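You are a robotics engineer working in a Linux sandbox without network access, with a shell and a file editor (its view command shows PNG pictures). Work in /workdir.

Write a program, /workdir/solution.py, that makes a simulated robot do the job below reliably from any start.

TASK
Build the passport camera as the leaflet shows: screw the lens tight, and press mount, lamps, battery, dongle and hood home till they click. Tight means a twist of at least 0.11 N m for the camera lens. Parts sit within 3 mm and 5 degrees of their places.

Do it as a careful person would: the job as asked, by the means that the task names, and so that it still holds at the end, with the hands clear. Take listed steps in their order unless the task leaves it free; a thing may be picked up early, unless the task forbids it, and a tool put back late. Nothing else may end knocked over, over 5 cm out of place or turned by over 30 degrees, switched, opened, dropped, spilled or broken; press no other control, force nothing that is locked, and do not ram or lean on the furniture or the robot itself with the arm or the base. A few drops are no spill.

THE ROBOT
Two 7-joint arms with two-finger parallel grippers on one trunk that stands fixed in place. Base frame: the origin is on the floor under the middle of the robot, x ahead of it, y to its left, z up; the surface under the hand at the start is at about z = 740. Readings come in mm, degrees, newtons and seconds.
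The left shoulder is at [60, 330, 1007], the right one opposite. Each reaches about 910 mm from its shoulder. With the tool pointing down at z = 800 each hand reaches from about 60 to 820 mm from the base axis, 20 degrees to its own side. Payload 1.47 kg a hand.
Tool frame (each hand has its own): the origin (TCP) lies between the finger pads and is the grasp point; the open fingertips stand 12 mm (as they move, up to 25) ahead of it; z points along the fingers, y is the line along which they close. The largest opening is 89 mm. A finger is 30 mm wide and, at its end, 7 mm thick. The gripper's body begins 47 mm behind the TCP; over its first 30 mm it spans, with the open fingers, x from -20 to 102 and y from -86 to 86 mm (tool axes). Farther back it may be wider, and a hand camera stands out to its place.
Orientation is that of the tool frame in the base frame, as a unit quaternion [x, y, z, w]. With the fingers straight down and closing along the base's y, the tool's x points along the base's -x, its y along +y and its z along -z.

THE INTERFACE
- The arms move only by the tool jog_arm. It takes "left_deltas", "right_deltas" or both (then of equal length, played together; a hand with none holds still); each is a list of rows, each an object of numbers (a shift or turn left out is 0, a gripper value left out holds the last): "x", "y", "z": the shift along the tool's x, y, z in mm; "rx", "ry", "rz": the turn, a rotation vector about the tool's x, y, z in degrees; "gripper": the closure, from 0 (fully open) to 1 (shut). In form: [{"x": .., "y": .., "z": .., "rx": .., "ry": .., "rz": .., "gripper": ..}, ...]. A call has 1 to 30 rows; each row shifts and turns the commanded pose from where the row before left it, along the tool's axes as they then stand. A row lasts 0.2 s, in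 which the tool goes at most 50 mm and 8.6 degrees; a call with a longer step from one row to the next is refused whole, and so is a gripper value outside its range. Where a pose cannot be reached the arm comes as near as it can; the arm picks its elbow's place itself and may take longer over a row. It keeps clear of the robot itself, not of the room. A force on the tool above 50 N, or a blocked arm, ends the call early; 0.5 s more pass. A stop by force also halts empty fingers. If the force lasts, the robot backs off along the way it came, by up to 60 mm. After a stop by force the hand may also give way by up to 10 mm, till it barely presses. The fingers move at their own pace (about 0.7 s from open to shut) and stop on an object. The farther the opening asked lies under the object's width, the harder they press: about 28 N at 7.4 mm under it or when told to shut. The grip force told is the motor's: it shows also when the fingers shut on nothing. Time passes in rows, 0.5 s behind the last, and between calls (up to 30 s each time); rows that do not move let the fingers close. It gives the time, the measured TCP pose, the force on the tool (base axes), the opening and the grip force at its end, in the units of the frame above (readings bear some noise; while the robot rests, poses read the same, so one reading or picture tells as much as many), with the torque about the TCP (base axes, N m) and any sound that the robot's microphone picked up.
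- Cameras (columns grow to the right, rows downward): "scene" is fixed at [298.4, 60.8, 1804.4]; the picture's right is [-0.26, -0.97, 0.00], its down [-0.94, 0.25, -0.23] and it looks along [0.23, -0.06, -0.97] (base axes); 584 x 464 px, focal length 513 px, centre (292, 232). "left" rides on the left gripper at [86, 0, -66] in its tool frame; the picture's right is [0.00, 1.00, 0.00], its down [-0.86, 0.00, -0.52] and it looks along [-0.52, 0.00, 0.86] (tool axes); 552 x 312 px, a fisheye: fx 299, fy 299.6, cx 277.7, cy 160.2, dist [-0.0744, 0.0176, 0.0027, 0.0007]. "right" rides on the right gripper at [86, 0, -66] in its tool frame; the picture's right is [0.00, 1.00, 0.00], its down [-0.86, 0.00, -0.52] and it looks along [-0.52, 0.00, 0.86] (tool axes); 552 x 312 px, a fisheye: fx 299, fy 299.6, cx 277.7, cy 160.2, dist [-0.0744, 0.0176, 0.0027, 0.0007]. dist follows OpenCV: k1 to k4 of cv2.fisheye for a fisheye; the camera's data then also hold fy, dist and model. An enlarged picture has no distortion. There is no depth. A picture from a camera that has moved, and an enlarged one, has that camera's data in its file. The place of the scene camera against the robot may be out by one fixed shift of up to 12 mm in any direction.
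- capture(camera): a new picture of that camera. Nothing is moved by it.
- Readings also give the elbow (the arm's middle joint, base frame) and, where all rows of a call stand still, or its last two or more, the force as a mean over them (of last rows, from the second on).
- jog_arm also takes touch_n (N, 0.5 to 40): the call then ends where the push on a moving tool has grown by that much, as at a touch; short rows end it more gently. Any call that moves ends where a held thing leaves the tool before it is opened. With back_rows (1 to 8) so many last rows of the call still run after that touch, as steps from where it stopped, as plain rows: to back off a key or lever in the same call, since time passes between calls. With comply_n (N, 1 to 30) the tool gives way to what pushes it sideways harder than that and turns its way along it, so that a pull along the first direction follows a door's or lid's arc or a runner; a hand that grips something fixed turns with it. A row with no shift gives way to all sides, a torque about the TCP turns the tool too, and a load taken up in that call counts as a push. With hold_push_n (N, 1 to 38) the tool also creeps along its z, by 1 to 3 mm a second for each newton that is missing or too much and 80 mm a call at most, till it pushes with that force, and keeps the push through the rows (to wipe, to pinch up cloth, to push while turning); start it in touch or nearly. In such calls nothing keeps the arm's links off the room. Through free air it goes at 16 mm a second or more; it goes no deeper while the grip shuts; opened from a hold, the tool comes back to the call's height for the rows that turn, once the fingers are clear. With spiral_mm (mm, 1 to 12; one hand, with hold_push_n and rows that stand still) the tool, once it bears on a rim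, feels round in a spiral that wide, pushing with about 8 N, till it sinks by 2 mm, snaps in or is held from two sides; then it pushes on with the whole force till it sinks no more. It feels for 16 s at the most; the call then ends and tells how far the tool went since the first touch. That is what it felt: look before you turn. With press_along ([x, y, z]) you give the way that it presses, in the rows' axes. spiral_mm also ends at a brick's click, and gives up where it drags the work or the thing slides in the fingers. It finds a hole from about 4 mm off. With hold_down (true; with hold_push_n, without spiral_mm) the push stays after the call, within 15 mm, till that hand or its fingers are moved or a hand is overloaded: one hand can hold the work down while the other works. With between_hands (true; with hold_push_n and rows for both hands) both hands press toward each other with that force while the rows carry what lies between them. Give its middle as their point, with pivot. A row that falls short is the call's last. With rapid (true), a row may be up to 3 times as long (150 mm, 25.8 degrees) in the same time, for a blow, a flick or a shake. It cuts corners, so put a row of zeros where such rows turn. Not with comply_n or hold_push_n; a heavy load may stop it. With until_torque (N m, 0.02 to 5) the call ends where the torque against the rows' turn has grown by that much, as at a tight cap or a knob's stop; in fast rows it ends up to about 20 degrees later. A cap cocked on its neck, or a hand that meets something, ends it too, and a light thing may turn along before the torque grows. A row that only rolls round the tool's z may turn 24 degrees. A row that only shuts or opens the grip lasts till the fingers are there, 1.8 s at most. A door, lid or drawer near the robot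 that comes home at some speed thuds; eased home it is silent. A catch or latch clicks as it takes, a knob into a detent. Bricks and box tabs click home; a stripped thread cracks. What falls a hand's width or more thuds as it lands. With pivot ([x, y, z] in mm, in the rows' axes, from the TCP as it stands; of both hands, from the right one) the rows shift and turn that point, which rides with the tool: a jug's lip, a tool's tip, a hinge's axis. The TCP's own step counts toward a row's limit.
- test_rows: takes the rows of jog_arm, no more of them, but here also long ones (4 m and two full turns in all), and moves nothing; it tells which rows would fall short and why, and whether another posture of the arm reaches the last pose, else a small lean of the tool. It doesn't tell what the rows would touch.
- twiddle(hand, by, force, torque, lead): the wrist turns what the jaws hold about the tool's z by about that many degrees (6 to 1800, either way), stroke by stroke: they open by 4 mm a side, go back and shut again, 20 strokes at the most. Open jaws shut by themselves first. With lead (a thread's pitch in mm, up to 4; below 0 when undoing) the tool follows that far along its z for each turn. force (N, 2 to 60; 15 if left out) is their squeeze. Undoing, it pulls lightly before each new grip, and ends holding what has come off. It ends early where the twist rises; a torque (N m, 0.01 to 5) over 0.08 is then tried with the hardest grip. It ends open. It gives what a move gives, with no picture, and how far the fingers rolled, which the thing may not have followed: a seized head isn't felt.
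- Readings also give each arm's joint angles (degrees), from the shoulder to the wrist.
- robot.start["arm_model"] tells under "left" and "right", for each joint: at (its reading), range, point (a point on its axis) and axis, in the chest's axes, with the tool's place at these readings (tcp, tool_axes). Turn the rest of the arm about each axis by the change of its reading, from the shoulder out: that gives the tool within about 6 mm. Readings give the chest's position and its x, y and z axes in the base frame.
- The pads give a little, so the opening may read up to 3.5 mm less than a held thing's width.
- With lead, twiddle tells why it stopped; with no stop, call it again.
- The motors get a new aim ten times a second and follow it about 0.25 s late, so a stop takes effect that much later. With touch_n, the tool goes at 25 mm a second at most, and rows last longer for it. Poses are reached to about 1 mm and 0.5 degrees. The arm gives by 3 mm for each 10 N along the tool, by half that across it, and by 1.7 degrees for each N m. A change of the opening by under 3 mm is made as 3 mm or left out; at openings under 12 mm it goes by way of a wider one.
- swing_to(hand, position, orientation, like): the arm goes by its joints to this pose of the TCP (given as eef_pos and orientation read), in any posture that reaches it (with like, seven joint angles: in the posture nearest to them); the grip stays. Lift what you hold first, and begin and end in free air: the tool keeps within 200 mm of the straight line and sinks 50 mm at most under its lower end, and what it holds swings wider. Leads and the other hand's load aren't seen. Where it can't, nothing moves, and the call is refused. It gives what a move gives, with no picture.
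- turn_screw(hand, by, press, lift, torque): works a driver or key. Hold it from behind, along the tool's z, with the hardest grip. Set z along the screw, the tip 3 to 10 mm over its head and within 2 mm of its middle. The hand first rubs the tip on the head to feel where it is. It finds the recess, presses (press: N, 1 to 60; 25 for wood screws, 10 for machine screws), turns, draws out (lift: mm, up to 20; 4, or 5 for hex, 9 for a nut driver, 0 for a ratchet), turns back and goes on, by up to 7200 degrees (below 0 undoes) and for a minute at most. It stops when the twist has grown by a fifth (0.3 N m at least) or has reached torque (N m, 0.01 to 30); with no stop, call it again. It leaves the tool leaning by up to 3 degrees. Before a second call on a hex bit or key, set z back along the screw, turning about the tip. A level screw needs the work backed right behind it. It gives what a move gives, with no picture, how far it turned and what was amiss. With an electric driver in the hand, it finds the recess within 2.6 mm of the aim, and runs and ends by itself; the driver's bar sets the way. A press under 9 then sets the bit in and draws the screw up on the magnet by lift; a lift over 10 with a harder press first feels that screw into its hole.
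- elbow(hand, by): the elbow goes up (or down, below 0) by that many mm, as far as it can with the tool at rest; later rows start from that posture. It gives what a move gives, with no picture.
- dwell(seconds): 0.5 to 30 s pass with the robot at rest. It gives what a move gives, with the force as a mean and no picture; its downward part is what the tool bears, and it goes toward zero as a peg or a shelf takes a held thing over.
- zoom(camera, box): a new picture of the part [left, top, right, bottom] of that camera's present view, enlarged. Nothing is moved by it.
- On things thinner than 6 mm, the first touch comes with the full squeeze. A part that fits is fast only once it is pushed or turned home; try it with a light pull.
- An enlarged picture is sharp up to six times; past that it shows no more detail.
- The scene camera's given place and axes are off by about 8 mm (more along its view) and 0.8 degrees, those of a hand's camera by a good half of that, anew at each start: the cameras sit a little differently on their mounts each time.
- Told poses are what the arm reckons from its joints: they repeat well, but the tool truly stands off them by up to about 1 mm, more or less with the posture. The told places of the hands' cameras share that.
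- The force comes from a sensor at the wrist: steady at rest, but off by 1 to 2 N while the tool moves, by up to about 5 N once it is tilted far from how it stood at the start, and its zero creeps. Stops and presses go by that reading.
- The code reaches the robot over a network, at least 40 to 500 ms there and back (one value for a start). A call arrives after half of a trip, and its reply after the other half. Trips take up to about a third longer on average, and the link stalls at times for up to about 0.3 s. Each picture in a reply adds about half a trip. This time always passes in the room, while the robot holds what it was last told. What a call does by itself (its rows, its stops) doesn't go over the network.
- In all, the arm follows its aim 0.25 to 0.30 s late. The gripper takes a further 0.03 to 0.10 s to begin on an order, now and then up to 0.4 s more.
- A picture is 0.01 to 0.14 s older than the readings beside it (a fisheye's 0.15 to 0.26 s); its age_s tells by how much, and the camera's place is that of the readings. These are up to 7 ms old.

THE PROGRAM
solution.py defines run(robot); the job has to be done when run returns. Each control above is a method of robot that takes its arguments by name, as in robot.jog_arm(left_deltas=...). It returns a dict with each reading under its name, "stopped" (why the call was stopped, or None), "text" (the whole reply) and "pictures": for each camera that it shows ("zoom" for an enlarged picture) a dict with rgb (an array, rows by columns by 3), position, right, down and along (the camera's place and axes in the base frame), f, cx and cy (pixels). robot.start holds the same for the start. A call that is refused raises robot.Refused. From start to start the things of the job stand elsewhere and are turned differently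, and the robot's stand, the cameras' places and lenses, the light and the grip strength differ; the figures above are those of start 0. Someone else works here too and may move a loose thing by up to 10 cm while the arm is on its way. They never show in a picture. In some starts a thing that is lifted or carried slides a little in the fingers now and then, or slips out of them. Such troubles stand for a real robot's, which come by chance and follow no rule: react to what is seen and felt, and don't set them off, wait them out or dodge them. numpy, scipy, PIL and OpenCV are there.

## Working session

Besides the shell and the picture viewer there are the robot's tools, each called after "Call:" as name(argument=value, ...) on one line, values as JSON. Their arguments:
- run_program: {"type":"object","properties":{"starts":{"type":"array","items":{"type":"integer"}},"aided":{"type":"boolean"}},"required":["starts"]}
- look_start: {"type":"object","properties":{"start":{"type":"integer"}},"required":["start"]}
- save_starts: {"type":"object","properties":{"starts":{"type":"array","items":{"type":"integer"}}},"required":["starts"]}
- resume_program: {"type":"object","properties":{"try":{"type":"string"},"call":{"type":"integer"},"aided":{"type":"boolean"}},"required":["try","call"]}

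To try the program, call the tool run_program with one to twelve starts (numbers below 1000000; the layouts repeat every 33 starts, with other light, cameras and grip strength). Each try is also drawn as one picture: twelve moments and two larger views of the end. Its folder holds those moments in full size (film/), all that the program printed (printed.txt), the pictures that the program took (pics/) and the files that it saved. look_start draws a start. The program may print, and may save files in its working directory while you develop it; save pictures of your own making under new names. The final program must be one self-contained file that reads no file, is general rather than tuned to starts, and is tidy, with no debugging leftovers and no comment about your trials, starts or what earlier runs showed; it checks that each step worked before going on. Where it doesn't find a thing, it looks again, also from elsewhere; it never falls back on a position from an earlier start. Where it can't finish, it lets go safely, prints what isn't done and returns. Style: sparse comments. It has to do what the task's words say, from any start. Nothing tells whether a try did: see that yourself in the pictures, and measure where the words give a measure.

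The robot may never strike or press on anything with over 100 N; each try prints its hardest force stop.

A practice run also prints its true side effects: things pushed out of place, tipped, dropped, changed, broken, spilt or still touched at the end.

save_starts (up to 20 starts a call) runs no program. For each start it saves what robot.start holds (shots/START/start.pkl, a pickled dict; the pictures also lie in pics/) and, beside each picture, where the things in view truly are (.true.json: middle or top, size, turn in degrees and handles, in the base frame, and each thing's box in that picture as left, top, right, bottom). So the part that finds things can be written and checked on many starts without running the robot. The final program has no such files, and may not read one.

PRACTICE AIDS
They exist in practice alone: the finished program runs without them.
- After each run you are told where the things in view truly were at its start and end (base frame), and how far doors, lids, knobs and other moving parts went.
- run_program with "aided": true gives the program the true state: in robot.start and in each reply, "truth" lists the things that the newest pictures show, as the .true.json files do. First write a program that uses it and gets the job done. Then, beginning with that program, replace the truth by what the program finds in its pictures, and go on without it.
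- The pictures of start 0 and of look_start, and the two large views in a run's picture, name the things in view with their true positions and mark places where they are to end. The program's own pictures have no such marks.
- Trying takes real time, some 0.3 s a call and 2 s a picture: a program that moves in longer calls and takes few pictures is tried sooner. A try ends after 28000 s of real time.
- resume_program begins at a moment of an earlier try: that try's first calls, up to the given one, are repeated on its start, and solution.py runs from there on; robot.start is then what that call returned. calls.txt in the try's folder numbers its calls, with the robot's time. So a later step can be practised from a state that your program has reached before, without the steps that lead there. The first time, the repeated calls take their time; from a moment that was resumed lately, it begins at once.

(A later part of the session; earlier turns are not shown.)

```bash
cd /workdir && ls && ls runs && wc -l src/* && cat build.sh lg.sh ed.py mkres.py
```

```text
build.sh
col.py
colours.pkl
core.py
dev.py
dv.py
ed.py
f1.py
f2.py
lay.py
lg.sh
mkres.py
mont.py
pics
rect.py
rp.py
runs
sh.py
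shots
solution.py
src
start0
t1.py
t10.py
t11.py
t2.py
t3.py
t4.py
t5.py
t6.py
t7.py
t8.py
t9.py
v
x1.npy
x_base.py
x_fit.py
002_start0
003_start0
004_start0
005_start0
006_start0
007_start0
008_start0
009_start0
010_start0
010_start1
010_start2
010_start3
010_start4
010_start5
011_start0
012_start0
012_start1
012_start2
012_start3
013_start1
014_start1
015_start1
016_start1
017_start1
017_start4
017_start5
017_start7
018_start10
018_start11
018_start4
018_start5
018_start6
018_start7
018_start8
018_start9
   78 src/p1_base.py
  152 src/p2_shapes.py
  272 src/p3_vision.py
  214 src/p4_world.py
  227 src/p5_plan.py
  162 src/p6_arm.py
  336 src/p7_task.py
 1441 total
#!/bin/bash
# build.sh [dev file]: concatenates src/p*.py (+ optional dev tail)
cat src/p[0-9]*.py > core.py
if [ -n "$1" ]; then cat core.py "$@" > solution.py; else cp core.py solution.py; fi
#!/bin/bash
# lg.sh RUN : digest of logs
for d in runs/$1*; do echo "## $d $(tail -1 $d/printed.txt | cut -c1-80)"; grep -n "PRINT\|!!\|Traceback\|Error\|REFUSED\|left the tool\|thud\|crack\|above 50\|blocked\|set_down(\|spiral_mm" $d/log.txt | sed 's/  */ /g' | cut -c1-${2:-190} | head -${3:-25}; done
def sub(f,a,b,n=1):
    import glob
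    f=glob.glob(f'/workdir/src/{f}*')[0] if not f.endswith('.py') else f
    s=open(f).read()
    assert s.count(a)>=1,(f,a[:60])
    assert n==0 or s.count(a)==n,(f,a[:60],s.count(a))
    open(f,'w').write(s.replace(a,b))
# mkres.py RUNDIR CALL : builds solution.py that resumes from the state saved after that call
import sys,pickle,zlib,base64,os,glob
d=sorted(glob.glob(f'runs/{sys.argv[1]}*'))[0]
S=pickle.load(open(d+'/log.pkl','rb'))['states'];n=int(sys.argv[2]);st=S[n]
for a in st[1]['arms']:
    w=a[1]['wide'][1];w['shot']=dict(w['shot'],rgb=w['shot']['rgb']*0)
open('v/res.py','w').write(f"RESUME = {base64.b64encode(zlib.compress(pickle.dumps((n,st)))).decode()!r}\n")
os.system('./build.sh dev.py v/res.py '+' '.join(sys.argv[3:]));print(d,n,os.path.getsize('solution.py'))
```

```bash
cd /workdir && cat src/p1* src/p2*
```

```text
"""Builds the passport camera: finds each part with the hand cameras, plans a grip that
reaches both the part and its seat, aims by sight and presses or screws the part home."""
import re
from collections import namedtuple
from copy import copy
from functools import lru_cache
from itertools import product

import cv2
import numpy as np
from scipy.spatial.transform import Rotation

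TABLE = 740.0
UP = np.array([0.0, 0.0, 1.0])
FLAT = 1 - UP
HANDS = ("left", "right")
SIDE = {"left": 1, "right": -1}
OPEN = 88.8


class Setback(Exception):
    """A step did not work; the part has to be found and taken anew."""


def rot(x=0.0, y=0.0, z=0.0):
    return Rotation.from_rotvec([x, y, z], degrees=True).as_matrix()


def rotvec(R):
    return Rotation.from_matrix(R).as_rotvec(degrees=True)


def norm(v):
    return np.linalg.norm(v, axis=-1)


def wrap(angle):
    return (angle + 180) % 360 - 180


def bearing(v):
    return np.degrees(np.arctan2(v[1], v[0]))


class Pose(namedtuple("Pose", "p R")):
    def __matmul__(self, other):
        return Pose(self.p + self.R @ other.p, self.R @ other.R)

    def __call__(self, points):
        return np.asarray(points, float) @ self.R.T + self.p

    def inv(self):
        return Pose(-self.R.T @ self.p, self.R.T)

    def moved(self, shift):
        return Pose(self.p + shift, self.R)

    def turned(self, R):
        return Pose(self.p, R @ self.R)


def at(x, y, z, yaw=0.0):
    return Pose(np.array([x, y, z], float), rot(z=yaw))


def pointing(yaw, pitch=0.0):
    """Tool axes: fingers down, camera toward yaw, fingers swung toward the camera by pitch."""
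    (cy, cp), (sy, sp) = np.cos(np.radians([yaw, pitch])), np.sin(np.radians([yaw, pitch]))
    return np.array([[cy * cp, sy, cy * sp], [sy * cp, -cy, sy * sp], [sp, 0, -cp]])


def yaw_pitch(R):
    return bearing(R[:, 1]) + 90, np.degrees(np.arctan2(R[2, 0], -R[2, 2]))


def tip(width):
    """How far the fingertips stand ahead of the TCP."""
    return np.sqrt(56 ** 2 - (width / 2 - 8.5) ** 2) - 30.8


# ---------------------------------------------------------------- shapes

# Red, green, blue and spread of hue of each colour, once the table is balanced to TABLE_GREEN.
TABLE_GREEN = (158, 184, 155)
COLOURS = {
    "table": [(170, 194, 168, 1.2), (157, 183, 154, 1.0), (153, 183, 151, 1.2)],
    "white": [(275, 304, 284, 1.8), (240, 253, 244, 1.4), (215, 227, 201, 1.8)],
    "grey": [(98, 105, 104, 1.3), (67, 78, 72, 1.4)],
    "black": [(38, 45, 38, 2.5), (39, 41, 36, 5.2)],
    "green": [(86, 132, 82, 5.7), (58, 118, 68, 4.2)],
    "blue": [(85, 112, 137, 4.0), (61, 92, 137, 3.7)],
    "navy": [(54, 61, 87, 5.8)],
    "teal": [(102, 173, 151, 10.3)],
    "yellow": [(197, 213, 158, 2.9), (182, 168, 60, 4.4), (149, 154, 76, 5.3)],
    "orange": [(159, 114, 73, 3.8), (161, 95, 50, 5.8)],
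    "red": [(162, 58, 46, 8.7), (119, 70, 65, 7.5)],
    "purple": [(123, 99, 159, 3.2), (108, 97, 127, 4.1), (91, 67, 126, 4.9)],
}
# The colours that a face may show, and the shade that its edges are sought by.
LOOKS = {
    "table": (("table",), (150, 175, 147)),
    "white": (("white",), (225, 228, 215)),
    "grey": (("grey",), (95, 100, 100)),
    "black": (("black", "navy"), (30, 32, 29)),
    "green": (("green",), (58, 120, 68)),
    "blue": (("blue", "navy"), (62, 94, 145)),
    "glass": (("navy", "blue"), (42, 50, 85)),
    "teal": (("teal", "white"), (78, 168, 148)),
    "yellow": (("yellow",), (175, 160, 55)),
    "label": (("yellow", "white"), (215, 200, 80)),
    "orange": (("orange", "red"), (185, 95, 42)),
    "red": (("red",), (175, 48, 38)),
    "purple": (("purple",), (105, 68, 140)),
    "steel": (("white", "grey", "black"), None),
    "hole": ((), (20, 35, 35)),
    "wall": ((), (100, 105, 105)),
    "mirror": ((), (100, 115, 100)),
    "finger": ((), (30, 32, 29)),
}


def ring(r, z, x=0.0, y=0.0, n=40):
    a = np.linspace(0, 2 * np.pi, n, endpoint=False)
    return np.c_[x + r * np.cos(a), y + r * np.sin(a), np.full(n, z)]


def slab(hx, hy, z, x=0.0, y=0.0, r=0.0):
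    a = np.radians(np.repeat([0, 90, 180, 270], 4) + np.tile([0, 30, 60, 90], 4))
    sx, sy = np.repeat([1, -1, -1, 1], 4), np.repeat([1, 1, -1, -1], 4)
    return np.c_[x + sx * (hx - r) + r * np.cos(a), y + sy * (hy - r) + r * np.sin(a), np.full(16, z)]


def solid(look, *outlines):
    return look, np.vstack(outlines)


def drum(look, r, z0, z1, x=0.0, y=0.0):
    return solid(look, ring(r, z0, x, y), ring(r, z1, x, y))


def block(look, hx, hy, z0, z1, x=0.0, y=0.0, r=0.0):
    steps = [(r * (1 - np.sin(a)), r * (1 - np.cos(a))) for a in np.radians([0, 30, 60, 90] if r else [0])]
    return solid(look, *[slab(hx - i, hy - i, z, x, y, r - i) for i, d in steps for z in (z0 + d, z1 - d)])


def pin_holes(z):
    return [solid("hole", ring(3.1, z, 19 * s, 19 * s)) for s in (1, -1)]


def lamp(colour):
    dome = [ring(9.5 * np.cos(a), 15.3 + 5.2 * np.sin(a)) for a in np.radians(np.arange(0, 90, 14))]
    return [drum("mirror", 9.45, 0, 6.1), solid(colour, ring(9.5, 6.1), *dome)]


def socket(colour, x, y):
    return [drum("wall" if colour == "white" else "mirror", 13.55, 26, 32, x, y),
            solid(colour, ring(13.55, 32, x, y)), solid("wall", ring(9.7, 32, x, y))]


def recess(x, y, outer, inner, z):
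    return [block("wall", *outer, 26, z, x, y), solid("white", slab(*outer, z, x, y)),
            solid("wall", slab(*inner, z, x, y))]


RAILS = 10.0
CENTRE = (-30.0, 0.0)
BAY = (88.0, 30.0)
PORT = (88.0, -45.0)
SOCKETS = [(CENTRE[0] + 60 * np.cos(k * np.pi / 4), 60 * np.sin(k * np.pi / 4)) for k in range(8)]

# Convex pieces, listed from the bottom up in each thing's own frame.
SHAPES = {
    "housing": [block("grey", 115, 77.5, 0, 26, r=2)]
    + [piece for k, xy in enumerate(SOCKETS) for piece in socket("white" if k % 4 else "red", *xy)]
    + recess(*BAY, (20.6, 29.6), (17.6, 26.6), 33) + recess(*PORT, (11.45, 7.7), (6.35, 2.6), 35)
    + [drum("mirror", 2.2, 26, 41, CENTRE[0] + s, s) for s in (19, -19)],
    "board": [block("green", 26, 26, 0, 4), *pin_holes(4), drum("green", 8, 4, 11.5),
              solid("white", ring(8, 11.5)), solid("purple", slab(5, 4, 11.5))],
    "mount": [block("blue", 26, 26, 0, 8), *pin_holes(8), drum("blue", 16, 8, 14),
              solid("white", ring(16, 14)), solid("wall", ring(12.45, 14))],
    "filter": [drum("yellow", 12, 0, 10), solid("teal", ring(9.3, 10))],
    "pod": lamp("white"),
    "emitter": lamp("red"),
    "dongle": [block("steel", 6, 2.25, 0, 9.5), block("purple", 9.3, 5.95, 9.5, 44, r=2.8)],
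    "battery": [block("black", 17, 26, 0, 21.8, r=3), solid("label", slab(13.6, 18.1, 21.8))],
    "lens": [drum("black", 21, 0, 14), drum("mirror", 21.4, 14, 24), drum("black", 21, 24, 36),
             drum("black", 17.5, 36, 44), solid("glass", ring(14.4, 44))],
    "hood": [drum("orange", 21.8, 0, 10), solid("orange", ring(21.8, 9), ring(25.95, 12.6), ring(25.95, 24)),
             solid("mirror", ring(23.3, 24))],
}


POINTS = {kind: np.vstack([points for _, points in shape]) for kind, shape in SHAPES.items()}

# colour: what it is found by; widths: across its x and y (one if round); middle: height of the grip point;
# lows: heights of the fingertips over its underside; rim: how far above home it meets its seat;
# catch: how far above home it sinks freely; drop: how far above home it may be let go; press: opening of the fingers that press it till it clicks;
# base: what it is aimed at; lean: largest tilt of the tool at the seat; rests: turns by which it may lie.
Part = namedtuple("Part", "colour widths middle lows rim catch drop press base lean rests")
LYING, FLIPPED, SIDEWAYS = (90, 0), (180, 0), (0, 90)
PARTS = {
    "board": Part("green", (52, 52), 2, (-2, 1), 15, 2, 4, None, "housing", 25, [(0, 0)]),
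    "mount": Part("blue", (52, 52), 4, (1.8,), 11, 2, 0, 19, "housing", 25, [(0, 0)]),
    "filter": Part("yellow", (24,), 5, (3.5,), 6, 2.5, 3.5, None, "mount", 25, [(0, 0), LYING]),
    "pod": Part("white", (18.9,), 10, (8, 10), 6, 2, 0, 0, "housing", 40, [(0, 0), LYING, FLIPPED]),
    "emitter": Part("red", (18.9,), 10, (8, 10), 6, 2, 0, 0, "housing", 40, [(0, 0), LYING, FLIPPED]),
    "battery": Part("black", (34, 52), 11, (9.5,), 7, 4.2, 0, 0, "housing", 32, [(0, 0), LYING, SIDEWAYS, FLIPPED]),
    "dongle": Part("purple", (18.6, 12), 32, (25,), 9, 4.5, 0, 0, "housing", 58, [LYING, SIDEWAYS]),
    "lens": Part("black", (42,), 22, (16,), 5.5, 2.3, 0, None, "mount", 0, [(0, 0), LYING, FLIPPED]),
    "hood": Part("orange", (51.6,), 18, (10,), 8, 2, 0, 40, "lens", 25, [(0, 0), FLIPPED, LYING]),
}
# The leaflet's steps, with each part's place on the housing.
STEPS = [
    [("board", (*CENTRE, 26))],
    [("mount", (*CENTRE, 30))],
    [("filter", (*CENTRE, 38))],
    [("pod" if k % 4 else "emitter", (*xy, 26)) for k, xy in enumerate(SOCKETS)],
    [("battery", (*BAY, 26))],
    [("dongle", (*PORT, 26))],
    [("lens", (*CENTRE, 38.6))],
    [("hood", (*CENTRE, 75))],
]


def finger_shape(width):
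    t = tip(width)
    return [piece for s in (1, -1) for piece in (
        block("finger", 16.5, 4.5, t - 48, t + 1, y=s * (width / 2 + 4.3)),
        block("finger", 9, 4.5, t - 48, t - 9, y=s * (width / 2 + 11)),
        block("finger", 19, 22, -70, t - 42, y=s * (width / 2 + 22)))]
```

```bash
cd /workdir && cat src/p3* src/p4*
```

```text
# ---------------------------------------------------------------- vision

def tone(rgb):
    rgb = np.asarray(rgb, np.float32) + 12
    logs = np.log(rgb)
    return np.stack([logs[..., 0] - logs[..., 1], logs[..., 2] - logs[..., 1], np.log(rgb.mean(-1))], -1)


def classify(rgb):
    """For each colour, how likely each pixel is of it."""
    seen = tone(rgb)
    odds = {}
    for name, shades in COLOURS.items():
        widths = [np.float32([s[3], 1.5 * s[3], 30]) / 100 for s in shades]
        odds[name] = sum((1 + (((seen - tone(s[:3])) / w) ** 2).sum(-1) / 9) ** -6 / w[0] ** 2
                         for s, w in zip(shades, widths))
    total = sum(odds.values())
    return {name: o / total for name, o in odds.items()}


def white_balance(views):
    grid = np.mgrid[350:720:8, -520:520:8, TABLE:TABLE + 1].reshape(3, -1).T
    seen = []
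    for view in views:
        u = view.project(grid)
        column, row = np.rint(u[view.inside(u, 30)]).astype(int).T
        seen.append(view.rgb[row, column][view.paint(view.front, tuple(view.size))[row, column] == 0])
    return np.array(TABLE_GREEN) / np.median(np.vstack(seen), 0)


class View:
    """A picture, with the corrected pose of its camera and what the hand hides in it."""

    def __init__(self, shot, offset=None, gain=1.0):
        self.shot = shot
        axes = Rotation.from_matrix(np.array([shot["right"], shot["down"], shot["along"]]).T).as_matrix()
        self.told = Pose(np.array(shot["position"], float), axes)
        self.camera = self.told if offset is None else self.told @ offset
        self.rgb = cv2.GaussianBlur(shot["rgb"].astype(np.float32), (0, 0), 0.7) * np.float32(gain)
        self.size = np.array(self.rgb.shape[1::-1])
        self.tool = None
        self.front = []
        self.classes = {}

    def project(self, points, camera=None):
        camera, shot = camera or self.camera, self.shot
        d = (points - camera.p) @ camera.R
        if "dist" in shot:
            r = norm(d[..., :2]) + 1e-9
            t = np.arctan2(r, d[..., 2])
            scale = t * (1 + sum(k * t ** (2 * i + 2) for i, k in enumerate(shot["dist"]))) / r
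        else:
            scale = 1 / np.maximum(d[..., 2], 5.0)
        focal = [shot["f"], shot.get("fy", shot["f"])]
        return d[..., :2] * scale[..., None] * focal + [shot["cx"] - 0.5, shot["cy"] - 0.5]

    def px_per_mm(self, point):
        return self.shot["f"] / norm(point - self.camera.p)

    def inside(self, pixels, margin=0):
        return ((pixels >= margin) & (pixels <= self.size - 1 - margin)).all(-1)

    def sample(self, pixels):
        pixels = pixels.astype(np.float32)
        return cv2.remap(self.rgb, pixels[..., 0], pixels[..., 1], cv2.INTER_LINEAR, borderMode=cv2.BORDER_REPLICATE)

    def colours(self, shrink):
        if shrink not in self.classes:
            small = cv2.resize(self.rgb, None, fx=1 / shrink, fy=1 / shrink, interpolation=cv2.INTER_AREA)
            self.classes[shrink] = classify(small)
        return self.classes[shrink]

    def pieces(self, shape, pose):
        """The pieces of a thing in the base frame, in the order in which they cover each other."""
        placed = [(look, pose(points)) for look, points in shape]
        height = pose.inv()(self.camera.p)[2]
        return placed[::-1] if height < shape[0][1][:, 2].max() else placed

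    def paint(self, pieces, size, shrink=1, corner=(0, 0)):
        """Each pixel's piece, counted from 1."""
        canvas = np.zeros(size[::-1], np.uint8)
        for number, (_, points) in enumerate(pieces, 1):
            pixels = np.clip((self.project(points) + 0.5) / shrink - 0.5 - corner, -3000, 3000)
            cv2.fillConvexPoly(canvas, cv2.convexHull(np.rint(pixels * 16).astype(np.int32)), number, shift=4)
        return canvas


def outline(view, shape, pose, behind=(), before=()):
    """Points on the thing's visible edges, their directions and the colour step across them."""
    own = view.pieces(shape, pose)
    pieces = [*behind, *own, *before]
    canvas = view.paint(pieces, tuple(view.size))
    shade = np.array([LOOKS[look][1] or (np.nan,) * 3 for look in ["table"] + [look for look, _ in pieces]], float)
    found = [np.zeros((0, 9))]
    for number, (look, points) in enumerate(own, len(behind) + 1):
        pixels = view.project(points)
        hull = cv2.convexHull(pixels.astype(np.float32), returnPoints=False)[:, 0]
        a, b = hull, np.roll(hull, -1)
        lengths = norm(pixels[b] - pixels[a])
        ends = np.cumsum(lengths)
        if ends[-1] < 12 or look == "mirror":
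            continue
        along = np.linspace(0, ends[-1], int(np.clip(ends[-1] / 9, 10, 160)), endpoint=False) + 0.5
        i = np.searchsorted(ends, along)
        share = (1 - (ends[i] - along) / lengths[i])[:, None]
        spot = points[a[i]] * (1 - share) + points[b[i]] * share
        way = points[b[i]] - points[a[i]]
        way /= norm(way)[:, None]
        u, n = across(view.project, spot, way)
        keep = view.inside(u, 5)
        spot, way, u, n = spot[keep], way[keep], u[keep], n[keep]
        inner, outer = (canvas[tuple(np.rint(u + s * n).astype(int).T[::-1])] for s in (-2, 2))
        step = shade[inner] - shade[outer]
        keep = (inner == number) & (outer < number) & (norm(step) > 35)
        found.append(np.c_[pose.inv()(spot), way @ pose.R, step][keep])
    found = np.vstack(found)
    return found[:, :3], found[:, 3:6], found[:, 6:] / norm(found[:, 6:])[:, None]


def across(project, points, ways):
    u = project(points)
    t = project(points + 0.1 * ways) - u
    return u, np.c_[t[:, 1], -t[:, 0]] / (norm(t)[:, None] + 1e-12)


def seek_edges(view, u, n, steps, reach):
    """How far out along n the strongest edge of the wanted colour step lies, and whether there is one."""
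    s = np.arange(-reach - 1.5, reach + 1.6, 0.5)
    line = u[:, None] + n[:, None] * s[:, None]
    side = n[:, None, ::-1] * [1, -1]
    profile = sum(view.sample(line + k * side) for k in (-1.5, 0, 1.5)) / 3
    slope = np.einsum("ijk,ik->ij", profile[:, :-2] - profile[:, 2:], steps)
    i, rows = slope[:, 1:-1].argmax(1) + 1, np.arange(len(u))
    a, b, c = (slope[rows, i + k] for k in (-1, 0, 1))
    offset = s[i + 1] + 0.5 * np.clip(0.5 * (a - c) / (a - 2 * b + c - 1e-6), -1, 1)
    return offset, (b > 4) & (b >= a) & (b >= c) & view.inside(u + n * offset[:, None], 2)


def fit_edges(edges, project, spread, reaches):
    """Finds the parameters (zero at the start, likely within spread) that lay a model on the edges seen.

    edges(x) lists (view, points, ways, steps); project(x, view, points) gives pixels.
    Returns the parameters and the share of the model's edge points that then lie on an edge."""
    spread = np.maximum(spread, 1e-4)
    x, share = np.zeros(len(spread)), 0.0
    for reach in reaches:
        slopes, misses, count = [], [], 0
        for view, points, ways, steps in edges(x):
            if len(points):
                u, n = across(lambda p: project(x, view, p), points, ways)
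                offset, ok = seek_edges(view, u, n, steps, reach)
                moved = [((project(x + d, view, points) - u) * n).sum(1) / 0.01 for d in np.eye(len(x)) * 0.01]
                slopes.append(np.transpose(moved)[ok])
                misses.append(offset[ok])
                count += len(points)
        if count < 12:
            return x, 0.0
        J, miss, d = np.vstack(slopes), np.concatenate(misses), np.zeros(len(x))
        for scale in np.geomspace(reach, max(0.5, reach / 6), 12):
            w = 1 / (1 + ((J @ d - miss) / scale) ** 2) ** 2 / (3 * scale) ** 2
            d = np.linalg.solve(J.T @ (J * w[:, None]) + np.diag(spread ** -2.0), J.T @ (w * miss) - x / spread ** 2)
        x, share = x + d, (np.abs(J @ d - miss) < 1.5).sum() / count
    return x, share


def narrowing(reach):
    return [*np.geomspace(max(reach, 4), 3, 5), 2.5]


def fit_pose(view, kind, pose, spread, reach, axes=np.eye(3), behind=(), before=()):
    """Refines a thing's pose by shifts along and turns about the given axes; reach is in mm."""
    def place(x):
        return pose.moved(axes @ x[:3]).turned(rot(*axes @ x[3:]))

    x, share = fit_edges(lambda x: [(view, *outline(view, SHAPES[kind], place(x), behind, before))],
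                         lambda x, v, points: v.project(place(x)(points)),
                         np.array(spread, float), narrowing(reach * view.px_per_mm(pose.p)))
    return place(x), share


def refit(view, kind, pose, spread, **scene):
    """Fits a thing that should lie at this pose, searching wider if it doesn't show there."""
    best = fit_pose(view, kind, pose, spread, 4, **scene)
    for reach in (8, 13):
        if best[1] < 0.7:
            wider = fit_pose(view, kind, pose, np.multiply(spread, reach / 4), reach, **scene)
            best = wider if wider[1] > best[1] + 0.1 else best
    return best


def finger_edges(width):
    t, half = tip(width), 0.5075 * width
    lines = [((15.3, 2.6, -0.9), (15.3, 6, -0.9)), ((15.3, 7.1, -1), (15.3, 7.1, -11)),
             ((-12, 0, 0.3), (11, 0, 0.3)), ((-15.7, 0, -25), (-15.7, 0, -4)),
             ((7.1, 14.2, -11), (7.1, 14.2, -29))]
    points, ways = [], []
    for s in (1, -1):
        for line in lines:
            a, b = (np.array(line) + [0, half, t]) * [1, s, 1]
            points.append(np.linspace(a, b, 12))
            ways.append(np.tile(s * (b - a) / norm(b - a), (12, 1)))
    return np.vstack(points), np.vstack(ways), np.full((120, 3), -0.577)


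def calibrate(views, widths):
    """The camera's true pose in its told frame, from where the fingers show."""
    def offset(x):
        return Pose(x[:3], rot(*x[3:]))

    x, share = fit_edges(lambda x: [(v, *finger_edges(w)) for v, w in zip(views, widths)],
                         lambda x, v, points: v.project(v.tool(points), v.told @ offset(x)),
                         np.array([4, 4, 4, 0.4, 0.4, 0.4]), [80, 60, 45, 30, 20, 12, 8, 5, 3, 3])
    return offset(x), share


def match(view, kind, poses, radius, known=()):
    """Slides each pose's picture over the view, up to radius mm; gives the best pose and its score."""
    shape, start = SHAPES[kind], poses[0].p
    girth = np.ptp(POINTS[kind], axis=0).max()
    shrink = int(np.clip(view.px_per_mm(start) * girth / 45, 1, 8))
    colours, scale = view.colours(shrink), view.px_per_mm(start) / shrink
    size = colours["table"].shape[::-1]
    seen = np.float32(view.paint([*view.front, *known], size, shrink) == 0)
    slide, rim = int(radius * scale) + 1, max(2, int(0.15 * girth * scale))
    main = PARTS[kind].colour if kind in PARTS else "grey"
    pad = slide + int(2 * girth * scale) + rim
    maps = {look: np.pad((sum(colours[c] for c in LOOKS[look][0]) - 0.5) * seen, pad)
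            for look in {look for look, _ in shape} if LOOKS[look][0]}
    best = (-np.inf, 0.0, poses[0])
    for pose in poses:
        pieces = view.pieces(shape, pose)
        pixels = view.project(pose(POINTS[kind])) / shrink
        low, high = pixels.min(0).astype(int) - rim, pixels.max(0).astype(int) + rim + 1
        x0, y0 = low - slide + pad
        x1, y1 = high + slide + pad
        if min(x0, y0) < 0 or x1 > size[0] + 2 * pad or y1 > size[1] + 2 * pad:
            continue
        canvas = view.paint(pieces, tuple(high - low), shrink, low)
        looks = np.array([""] + [look for look, _ in pieces])[canvas]
        around = (cv2.dilate(canvas, cv2.getStructuringElement(cv2.MORPH_ELLIPSE, (2 * rim + 1,) * 2)) > 0) & (canvas == 0)
        total = -cv2.matchTemplate(np.maximum(maps[main][y0:y1, x0:x1], 0), np.float32(around), cv2.TM_CCORR)
        for look, chance in maps.items():
            total += cv2.matchTemplate(chance[y0:y1, x0:x1], np.float32(looks == look), cv2.TM_CCORR)
        _, top, _, where = cv2.minMaxLoc(total)
        if top > best[0]:
            middle = pose(POINTS[kind].mean(0))
            goal = view.project(middle) + (np.array(where) - slide) * shrink
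            best = (top, 2 * top / np.isin(looks, list(maps)).sum(), pose.moved(slide_to(view, middle, goal) - middle))
    return best[2], best[1]


def slide_to(view, point, pixel):
    """The point at the same height that shows at this pixel."""
    for _ in range(6):
        u = view.project(point + np.array([[0, 0, 0], [1, 0, 0], [0, 1, 0]]))
        step = np.linalg.lstsq((u[1:] - u[0]).T, pixel - u[0], rcond=None)[0]
        point = point + np.append(np.clip(step, -150, 150), 0)
    return point


def by_pin_holes(view, kind, pose):
    """The square plate's pose, turned by a quarter if its holes lie on the other diagonal."""
    top = SHAPES[kind][0][1][:, 2].max()

    def contrast(plate):
        hole, face = (np.array([view.sample(view.project(plate(ring(r, top, s, s)))[None])[0] for s in (19, -19)])
                      for r in (2, 5))
        return norm(hole - np.median(face, 1, keepdims=True)).mean()

    return max((pose, pose @ at(0, 0, 0, 90)), key=contrast)


# ---------------------------------------------------------------- the table and what is on it

class Thing:
    def __init__(self, kind, pose, score=1.0):
        self.kind, self.pose, self.score = kind, pose, score

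    @property
    def middle(self):
        return self.pose([0, 0, PARTS[self.kind].middle])

    @property
    def bottom(self):
        return self.pose(POINTS[self.kind])[:, 2].min()

    def pieces(self):
        return [(look, self.pose(points)) for look, points in SHAPES[self.kind]]


def is_round(kind):
    return len(PARTS[kind].widths) == 1


def standing(kind, R, point, level):
    """The pose in which the part, turned by R, has its grip point over this point and rests at this level."""
    x, y, _ = point - R[:, 2] * PARTS[kind].middle
    return Pose(np.array([x, y, level - (POINTS[kind] @ R[2]).min()]), R)


def resting(kind, rest, point, level, step):
    R = rot(*rest)
    upright = abs(R[2, 2]) > 0.9
    span = 360 if not upright else step if is_round(kind) else 180
    return [standing(kind, rot(z=yaw) @ R, point, level) for yaw in range(0, span, step)]


def footprints(pieces):
    """Upright rounded boxes round the pieces: x, y, cos, sin, half sizes, radius, top."""
    boxes = []
    for _, points in pieces:
        if np.ptp(points[:, 2]) > 0.5:
            flat = np.float32(points[:, :2])
            (x, y), (a, b), turn = cv2.minAreaRect(flat)
            r = min(a, b) / 2 if cv2.contourArea(cv2.convexHull(flat)) < 0.82 * a * b else 0
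            boxes.append([x, y, np.cos(np.radians(turn)), np.sin(np.radians(turn)),
                          a / 2 - r, b / 2 - r, r, points[:, 2].max()])
    return np.reshape(boxes, (-1, 8))


def gaps(points, boxes):
    """Distance from each point to each box."""
    x, y, c, s, hx, hy, r, top = boxes.T
    dx, dy = points[:, :1] - x, points[:, 1:2] - y
    u, v = np.abs(dx * c + dy * s) - hx, np.abs(dy * c - dx * s) - hy
    flat = np.hypot(np.maximum(u, 0), np.maximum(v, 0)) + np.minimum(np.maximum(u, v), 0) - r
    up = points[:, 2:3] - top
    return np.hypot(np.maximum(flat, 0), np.maximum(up, 0)) + np.minimum(np.maximum(flat, up), 0)


def plan_grid(height):
    x, y = np.meshgrid(1039 - 2.0 * np.arange(400), 619 - 2.0 * np.arange(620), indexing="ij")
    return np.stack([x, y, np.full_like(x, height)], -1)


def shown(view, points, known=()):
    """Where the points lie in the picture, and which of them show there."""
    u = view.project(points)
    column, row = np.moveaxis(np.clip(np.rint(u), 0, view.size - 1).astype(int), -1, 0)
    hidden = cv2.dilate(view.paint([*view.front, *known], tuple(view.size)), np.ones((5, 5)))
    return u, (row, column), view.inside(u, 2) & (hidden[row, column] == 0)


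def plan_view(views, height):
    """The views merged into one from straight above, true at this height."""
    grid = plan_grid(height)
    rgb, best = np.tile(np.float32(TABLE_GREEN), (*grid.shape[:2], 1)), np.full(grid.shape[:2], np.inf)
    for view in views:
        u, _, seen = shown(view, grid)
        distance = norm(grid - view.camera.p)
        take = seen & (distance < best)
        rgb[take], best[take] = view.sample(u)[take], distance[take]
    return View(dict(rgb=rgb, position=[640, 0, height + 1e5], right=[0, -1, 0], down=[-1, 0, 0],
                     along=[0, 0, -1], f=5e4, cx=310, cy=200))


class World:
    def __init__(self):
        self.housing = None
        self.leaflet = []
        self.seated = []
        self.loose = []
        self.clutter = np.zeros((0, 8))

    def assembly(self):
        return [Thing("housing", self.housing)] + [Thing(kind, self.housing @ at(*place)) for kind, place in self.seated]

    def pieces(self, things):
        return [piece for thing in things for piece in thing.pieces()]

    def obstacles(self, without=None):
        things = [t for t in self.assembly() + self.loose if t is not without]
        return np.vstack([footprints(self.pieces(things) + self.leaflet), self.clutter])

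    def level(self, point):
        x, y, _ = self.housing.inv()(point)
        return TABLE + 26 if abs(x) < 115 and abs(y) < 77.5 else TABLE

    def find_housing(self, views):
        poses = [at(600, 0, TABLE, yaw) for yaw in range(0, 360, 4)]
        pose, score = match(plan_view(views, TABLE + 28), "housing", poses, 300)
        if score < 0.25:
            raise Setback("the housing is not in sight")
        fits = [fit_pose(view, "housing", pose, [4, 4, 0, 0, 0, 2], 6, before=view.front) for view in views
                if shown(view, pose(ring(70, 26)))[2].mean() > 0.7]
        self.housing = max(fits + [(pose, 0.3)], key=lambda fit: fit[1])[0]

    def find_leaflet(self, views):
        """Its foot is the long straight border with paper behind it and none before it."""
        plan = plan_view(views, TABLE)
        housing = plan.paint(Thing("housing", self.housing).pieces(), tuple(plan.size))
        housing = cv2.dilate(housing, np.ones((5, 5))) > 0
        paper = np.float32(plan.colours(1)["white"] * ~housing)
        bare = np.float32(np.maximum(plan.colours(1)["table"], housing))
        grid = np.moveaxis(np.mgrid[-180:200:2, -560:560:4, 0:1][..., 0], 0, -1)
        best = (0.3, None)
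        for yaw in np.arange(-30, 30.1, 1.0):
            frame = at(800, 0, TABLE, yaw)
            u = np.float32(plan.project(frame(grid)))
            behind, before = (cv2.blur(cv2.remap(m, u, None, cv2.INTER_LINEAR), (1, 5)) for m in (paper, bare))
            _, score, _, (j, i) = cv2.minMaxLoc(cv2.blur(behind[6:] * before[:-6], (85, 1)))
            if score > best[0]:
                best = (score, (frame, grid[i + 3, 0, 0], j, 1 - before[min(i + 8, len(grid) - 1)]))
        if best[1] is None:
            raise Setback("the leaflet is not in sight")
        frame, foot, j, covered = best[1]
        right, left = (grid[0, j + s * np.cumsum(covered[j::s][:75] - 0.6).argmax(), 1] for s in (-1, 1))
        half = max(left - right, 380) / 2 + 8
        frame = frame @ at(foot, (left + right) / 2, 0)
        self.leaflet = [solid("mirror", frame(slab(95 - z / 4, half, z - 20, 95 + z / 4 - 10)),
                              frame(slab(95 - z / 4, half, z, 95 + z / 4 - 10))) for z in range(20, 300, 20)]

    def sightings(self, view, kind, known):
        """Blobs of the part's colour in one view that its shape fits."""
        part = PARTS[kind]
        colours = LOOKS[part.colour][0] + {"filter": ("teal",), "battery": ("yellow",)}.get(kind, ())
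        known = known + [piece for piece in self.pieces(self.assembly())
                         if piece[0] != "grey" and set(LOOKS[piece[0]][0] or colours) & set(colours)]
        free = view.paint(view.front + known, tuple(view.size)) == 0
        blur = 0.3 * min(part.widths) * view.shot["f"] / (view.camera.p[2] - TABLE)
        evidence = np.float32(sum(view.colours(1)[c] for c in colours) * free)
        _, patches, extents, _ = cv2.connectedComponentsWithStats(np.uint8(evidence > 0.5))
        blobs = cv2.GaussianBlur(evidence, (0, 0), blur)
        peaks = (blobs == cv2.dilate(blobs, np.ones((2 * int(2 * blur) + 1,) * 2))) & (blobs > 0.25)
        for row, column in np.argwhere(peaks):
            pixel = np.array([column, row])
            point = slide_to(view, np.append(view.camera.p[:2], TABLE + 10), pixel)
            level = self.level(point) + RAILS * (kind == "board")
            point = slide_to(view, point + UP * (level - TABLE), pixel)
            if 280 < point[0] < 990 and abs(point[1]) < 620 and view.inside(pixel, 2 * blur):
                pose, score = max((match(view, kind, resting(kind, rest, point, level, 30), 14, known)
                                   for rest in part.rests[:2 if self.seated else 1]), key=lambda m: m[1])
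                upright = abs(pose.R[2, 2] - rot(*part.rests[0])[2, 2]) < 0.1
                patch = patches[row, column]
                sprawling = patch and extents[patch, 2:4].max() > 2.2 * max(part.widths) * view.px_per_mm(point) * (1 + (kind == "dongle"))
                aside = norm((point - view.camera.p)[:2]) / 2000
                yield Thing(kind, pose, score - 0.15 * (not upright) - 0.5 * sprawling - aside)

    def find_parts(self, views):
        wanted = [kind for step in STEPS for kind, place in step if (kind, place) not in self.seated]
        seen = [thing for kind in set(wanted) for view in views for thing in self.sightings(view, kind, self.leaflet)]
        self.loose = []
        for thing in sorted(seen, key=lambda t: -t.score + 0.5 * (t.kind == "pod")):
            apart = all(norm((thing.middle - t.middle)[:2]) > 0.42 * (max(PARTS[t.kind].widths) + 22) for t in self.loose)
            if apart and thing.score > -0.1 and thing.kind in wanted:
                wanted.remove(thing.kind)
                self.loose.append(thing)

    def find_clutter(self, views):
        grid = plan_grid(TABLE + 5)[30:-20, 10:-10]
        known = self.pieces(self.assembly() + self.loose) + self.leaflet
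        bare, covered = np.zeros((2, *grid.shape[:2]))
        for view in views:
            _, pixels, seen = shown(view, grid, known)
            weight = seen / norm(grid - view.camera.p) ** 6
            table = view.colours(1)["table"][pixels]
            bare, covered = bare + weight * table, covered + weight * (1 - table)
        covered = cv2.morphologyEx(np.uint8(covered > 1.5 * bare), cv2.MORPH_OPEN, np.ones((2, 2)))
        spots = grid[::3, ::3][covered[::3, ::3] > 0]
        spots = spots[gaps(spots * [1, 1, 0], footprints(known)).min(1) > 7]
        boards = [t.middle for t in self.loose if t.kind == "board"]
        self.clutter = np.reshape([[x, y, 1, 0, 0, 0, 4, TABLE + (RAILS - 0.5 if any(norm(b - [x, y, z]) < 150 for b in boards) else 15)]
                                   for x, y, z in spots], (-1, 8))

    def explain(self, thing):
        """Drops the clutter that was only this thing's image."""
        spots = self.clutter[:, :3] * [1, 1, 0]
        self.clutter = self.clutter[gaps(spots, footprints(thing.pieces())).min(1) > 9]

    def update(self, views):
        self.find_housing(views)
        self.find_leaflet(views)
        self.find_parts(views)
        self.find_clutter(views)


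def centred(hold, kind):
    """A thing's pose in the tool once the fingers have squared it and brought it between them."""
    R, middle = hold.R, hold([0, 0, PARTS[kind].middle])
    axes = [R[:, 2]] if is_round(kind) else [axis for axis in R.T if abs(axis[1]) < 0.7]
    for axis in axes:
        flat = axis * [1, 0, 1]
        R = rot(*np.degrees(np.cross(axis, flat / norm(flat)))) @ R
    return Pose(middle * [1, 0, 1] - R[:, 2] * PARTS[kind].middle, R)
```

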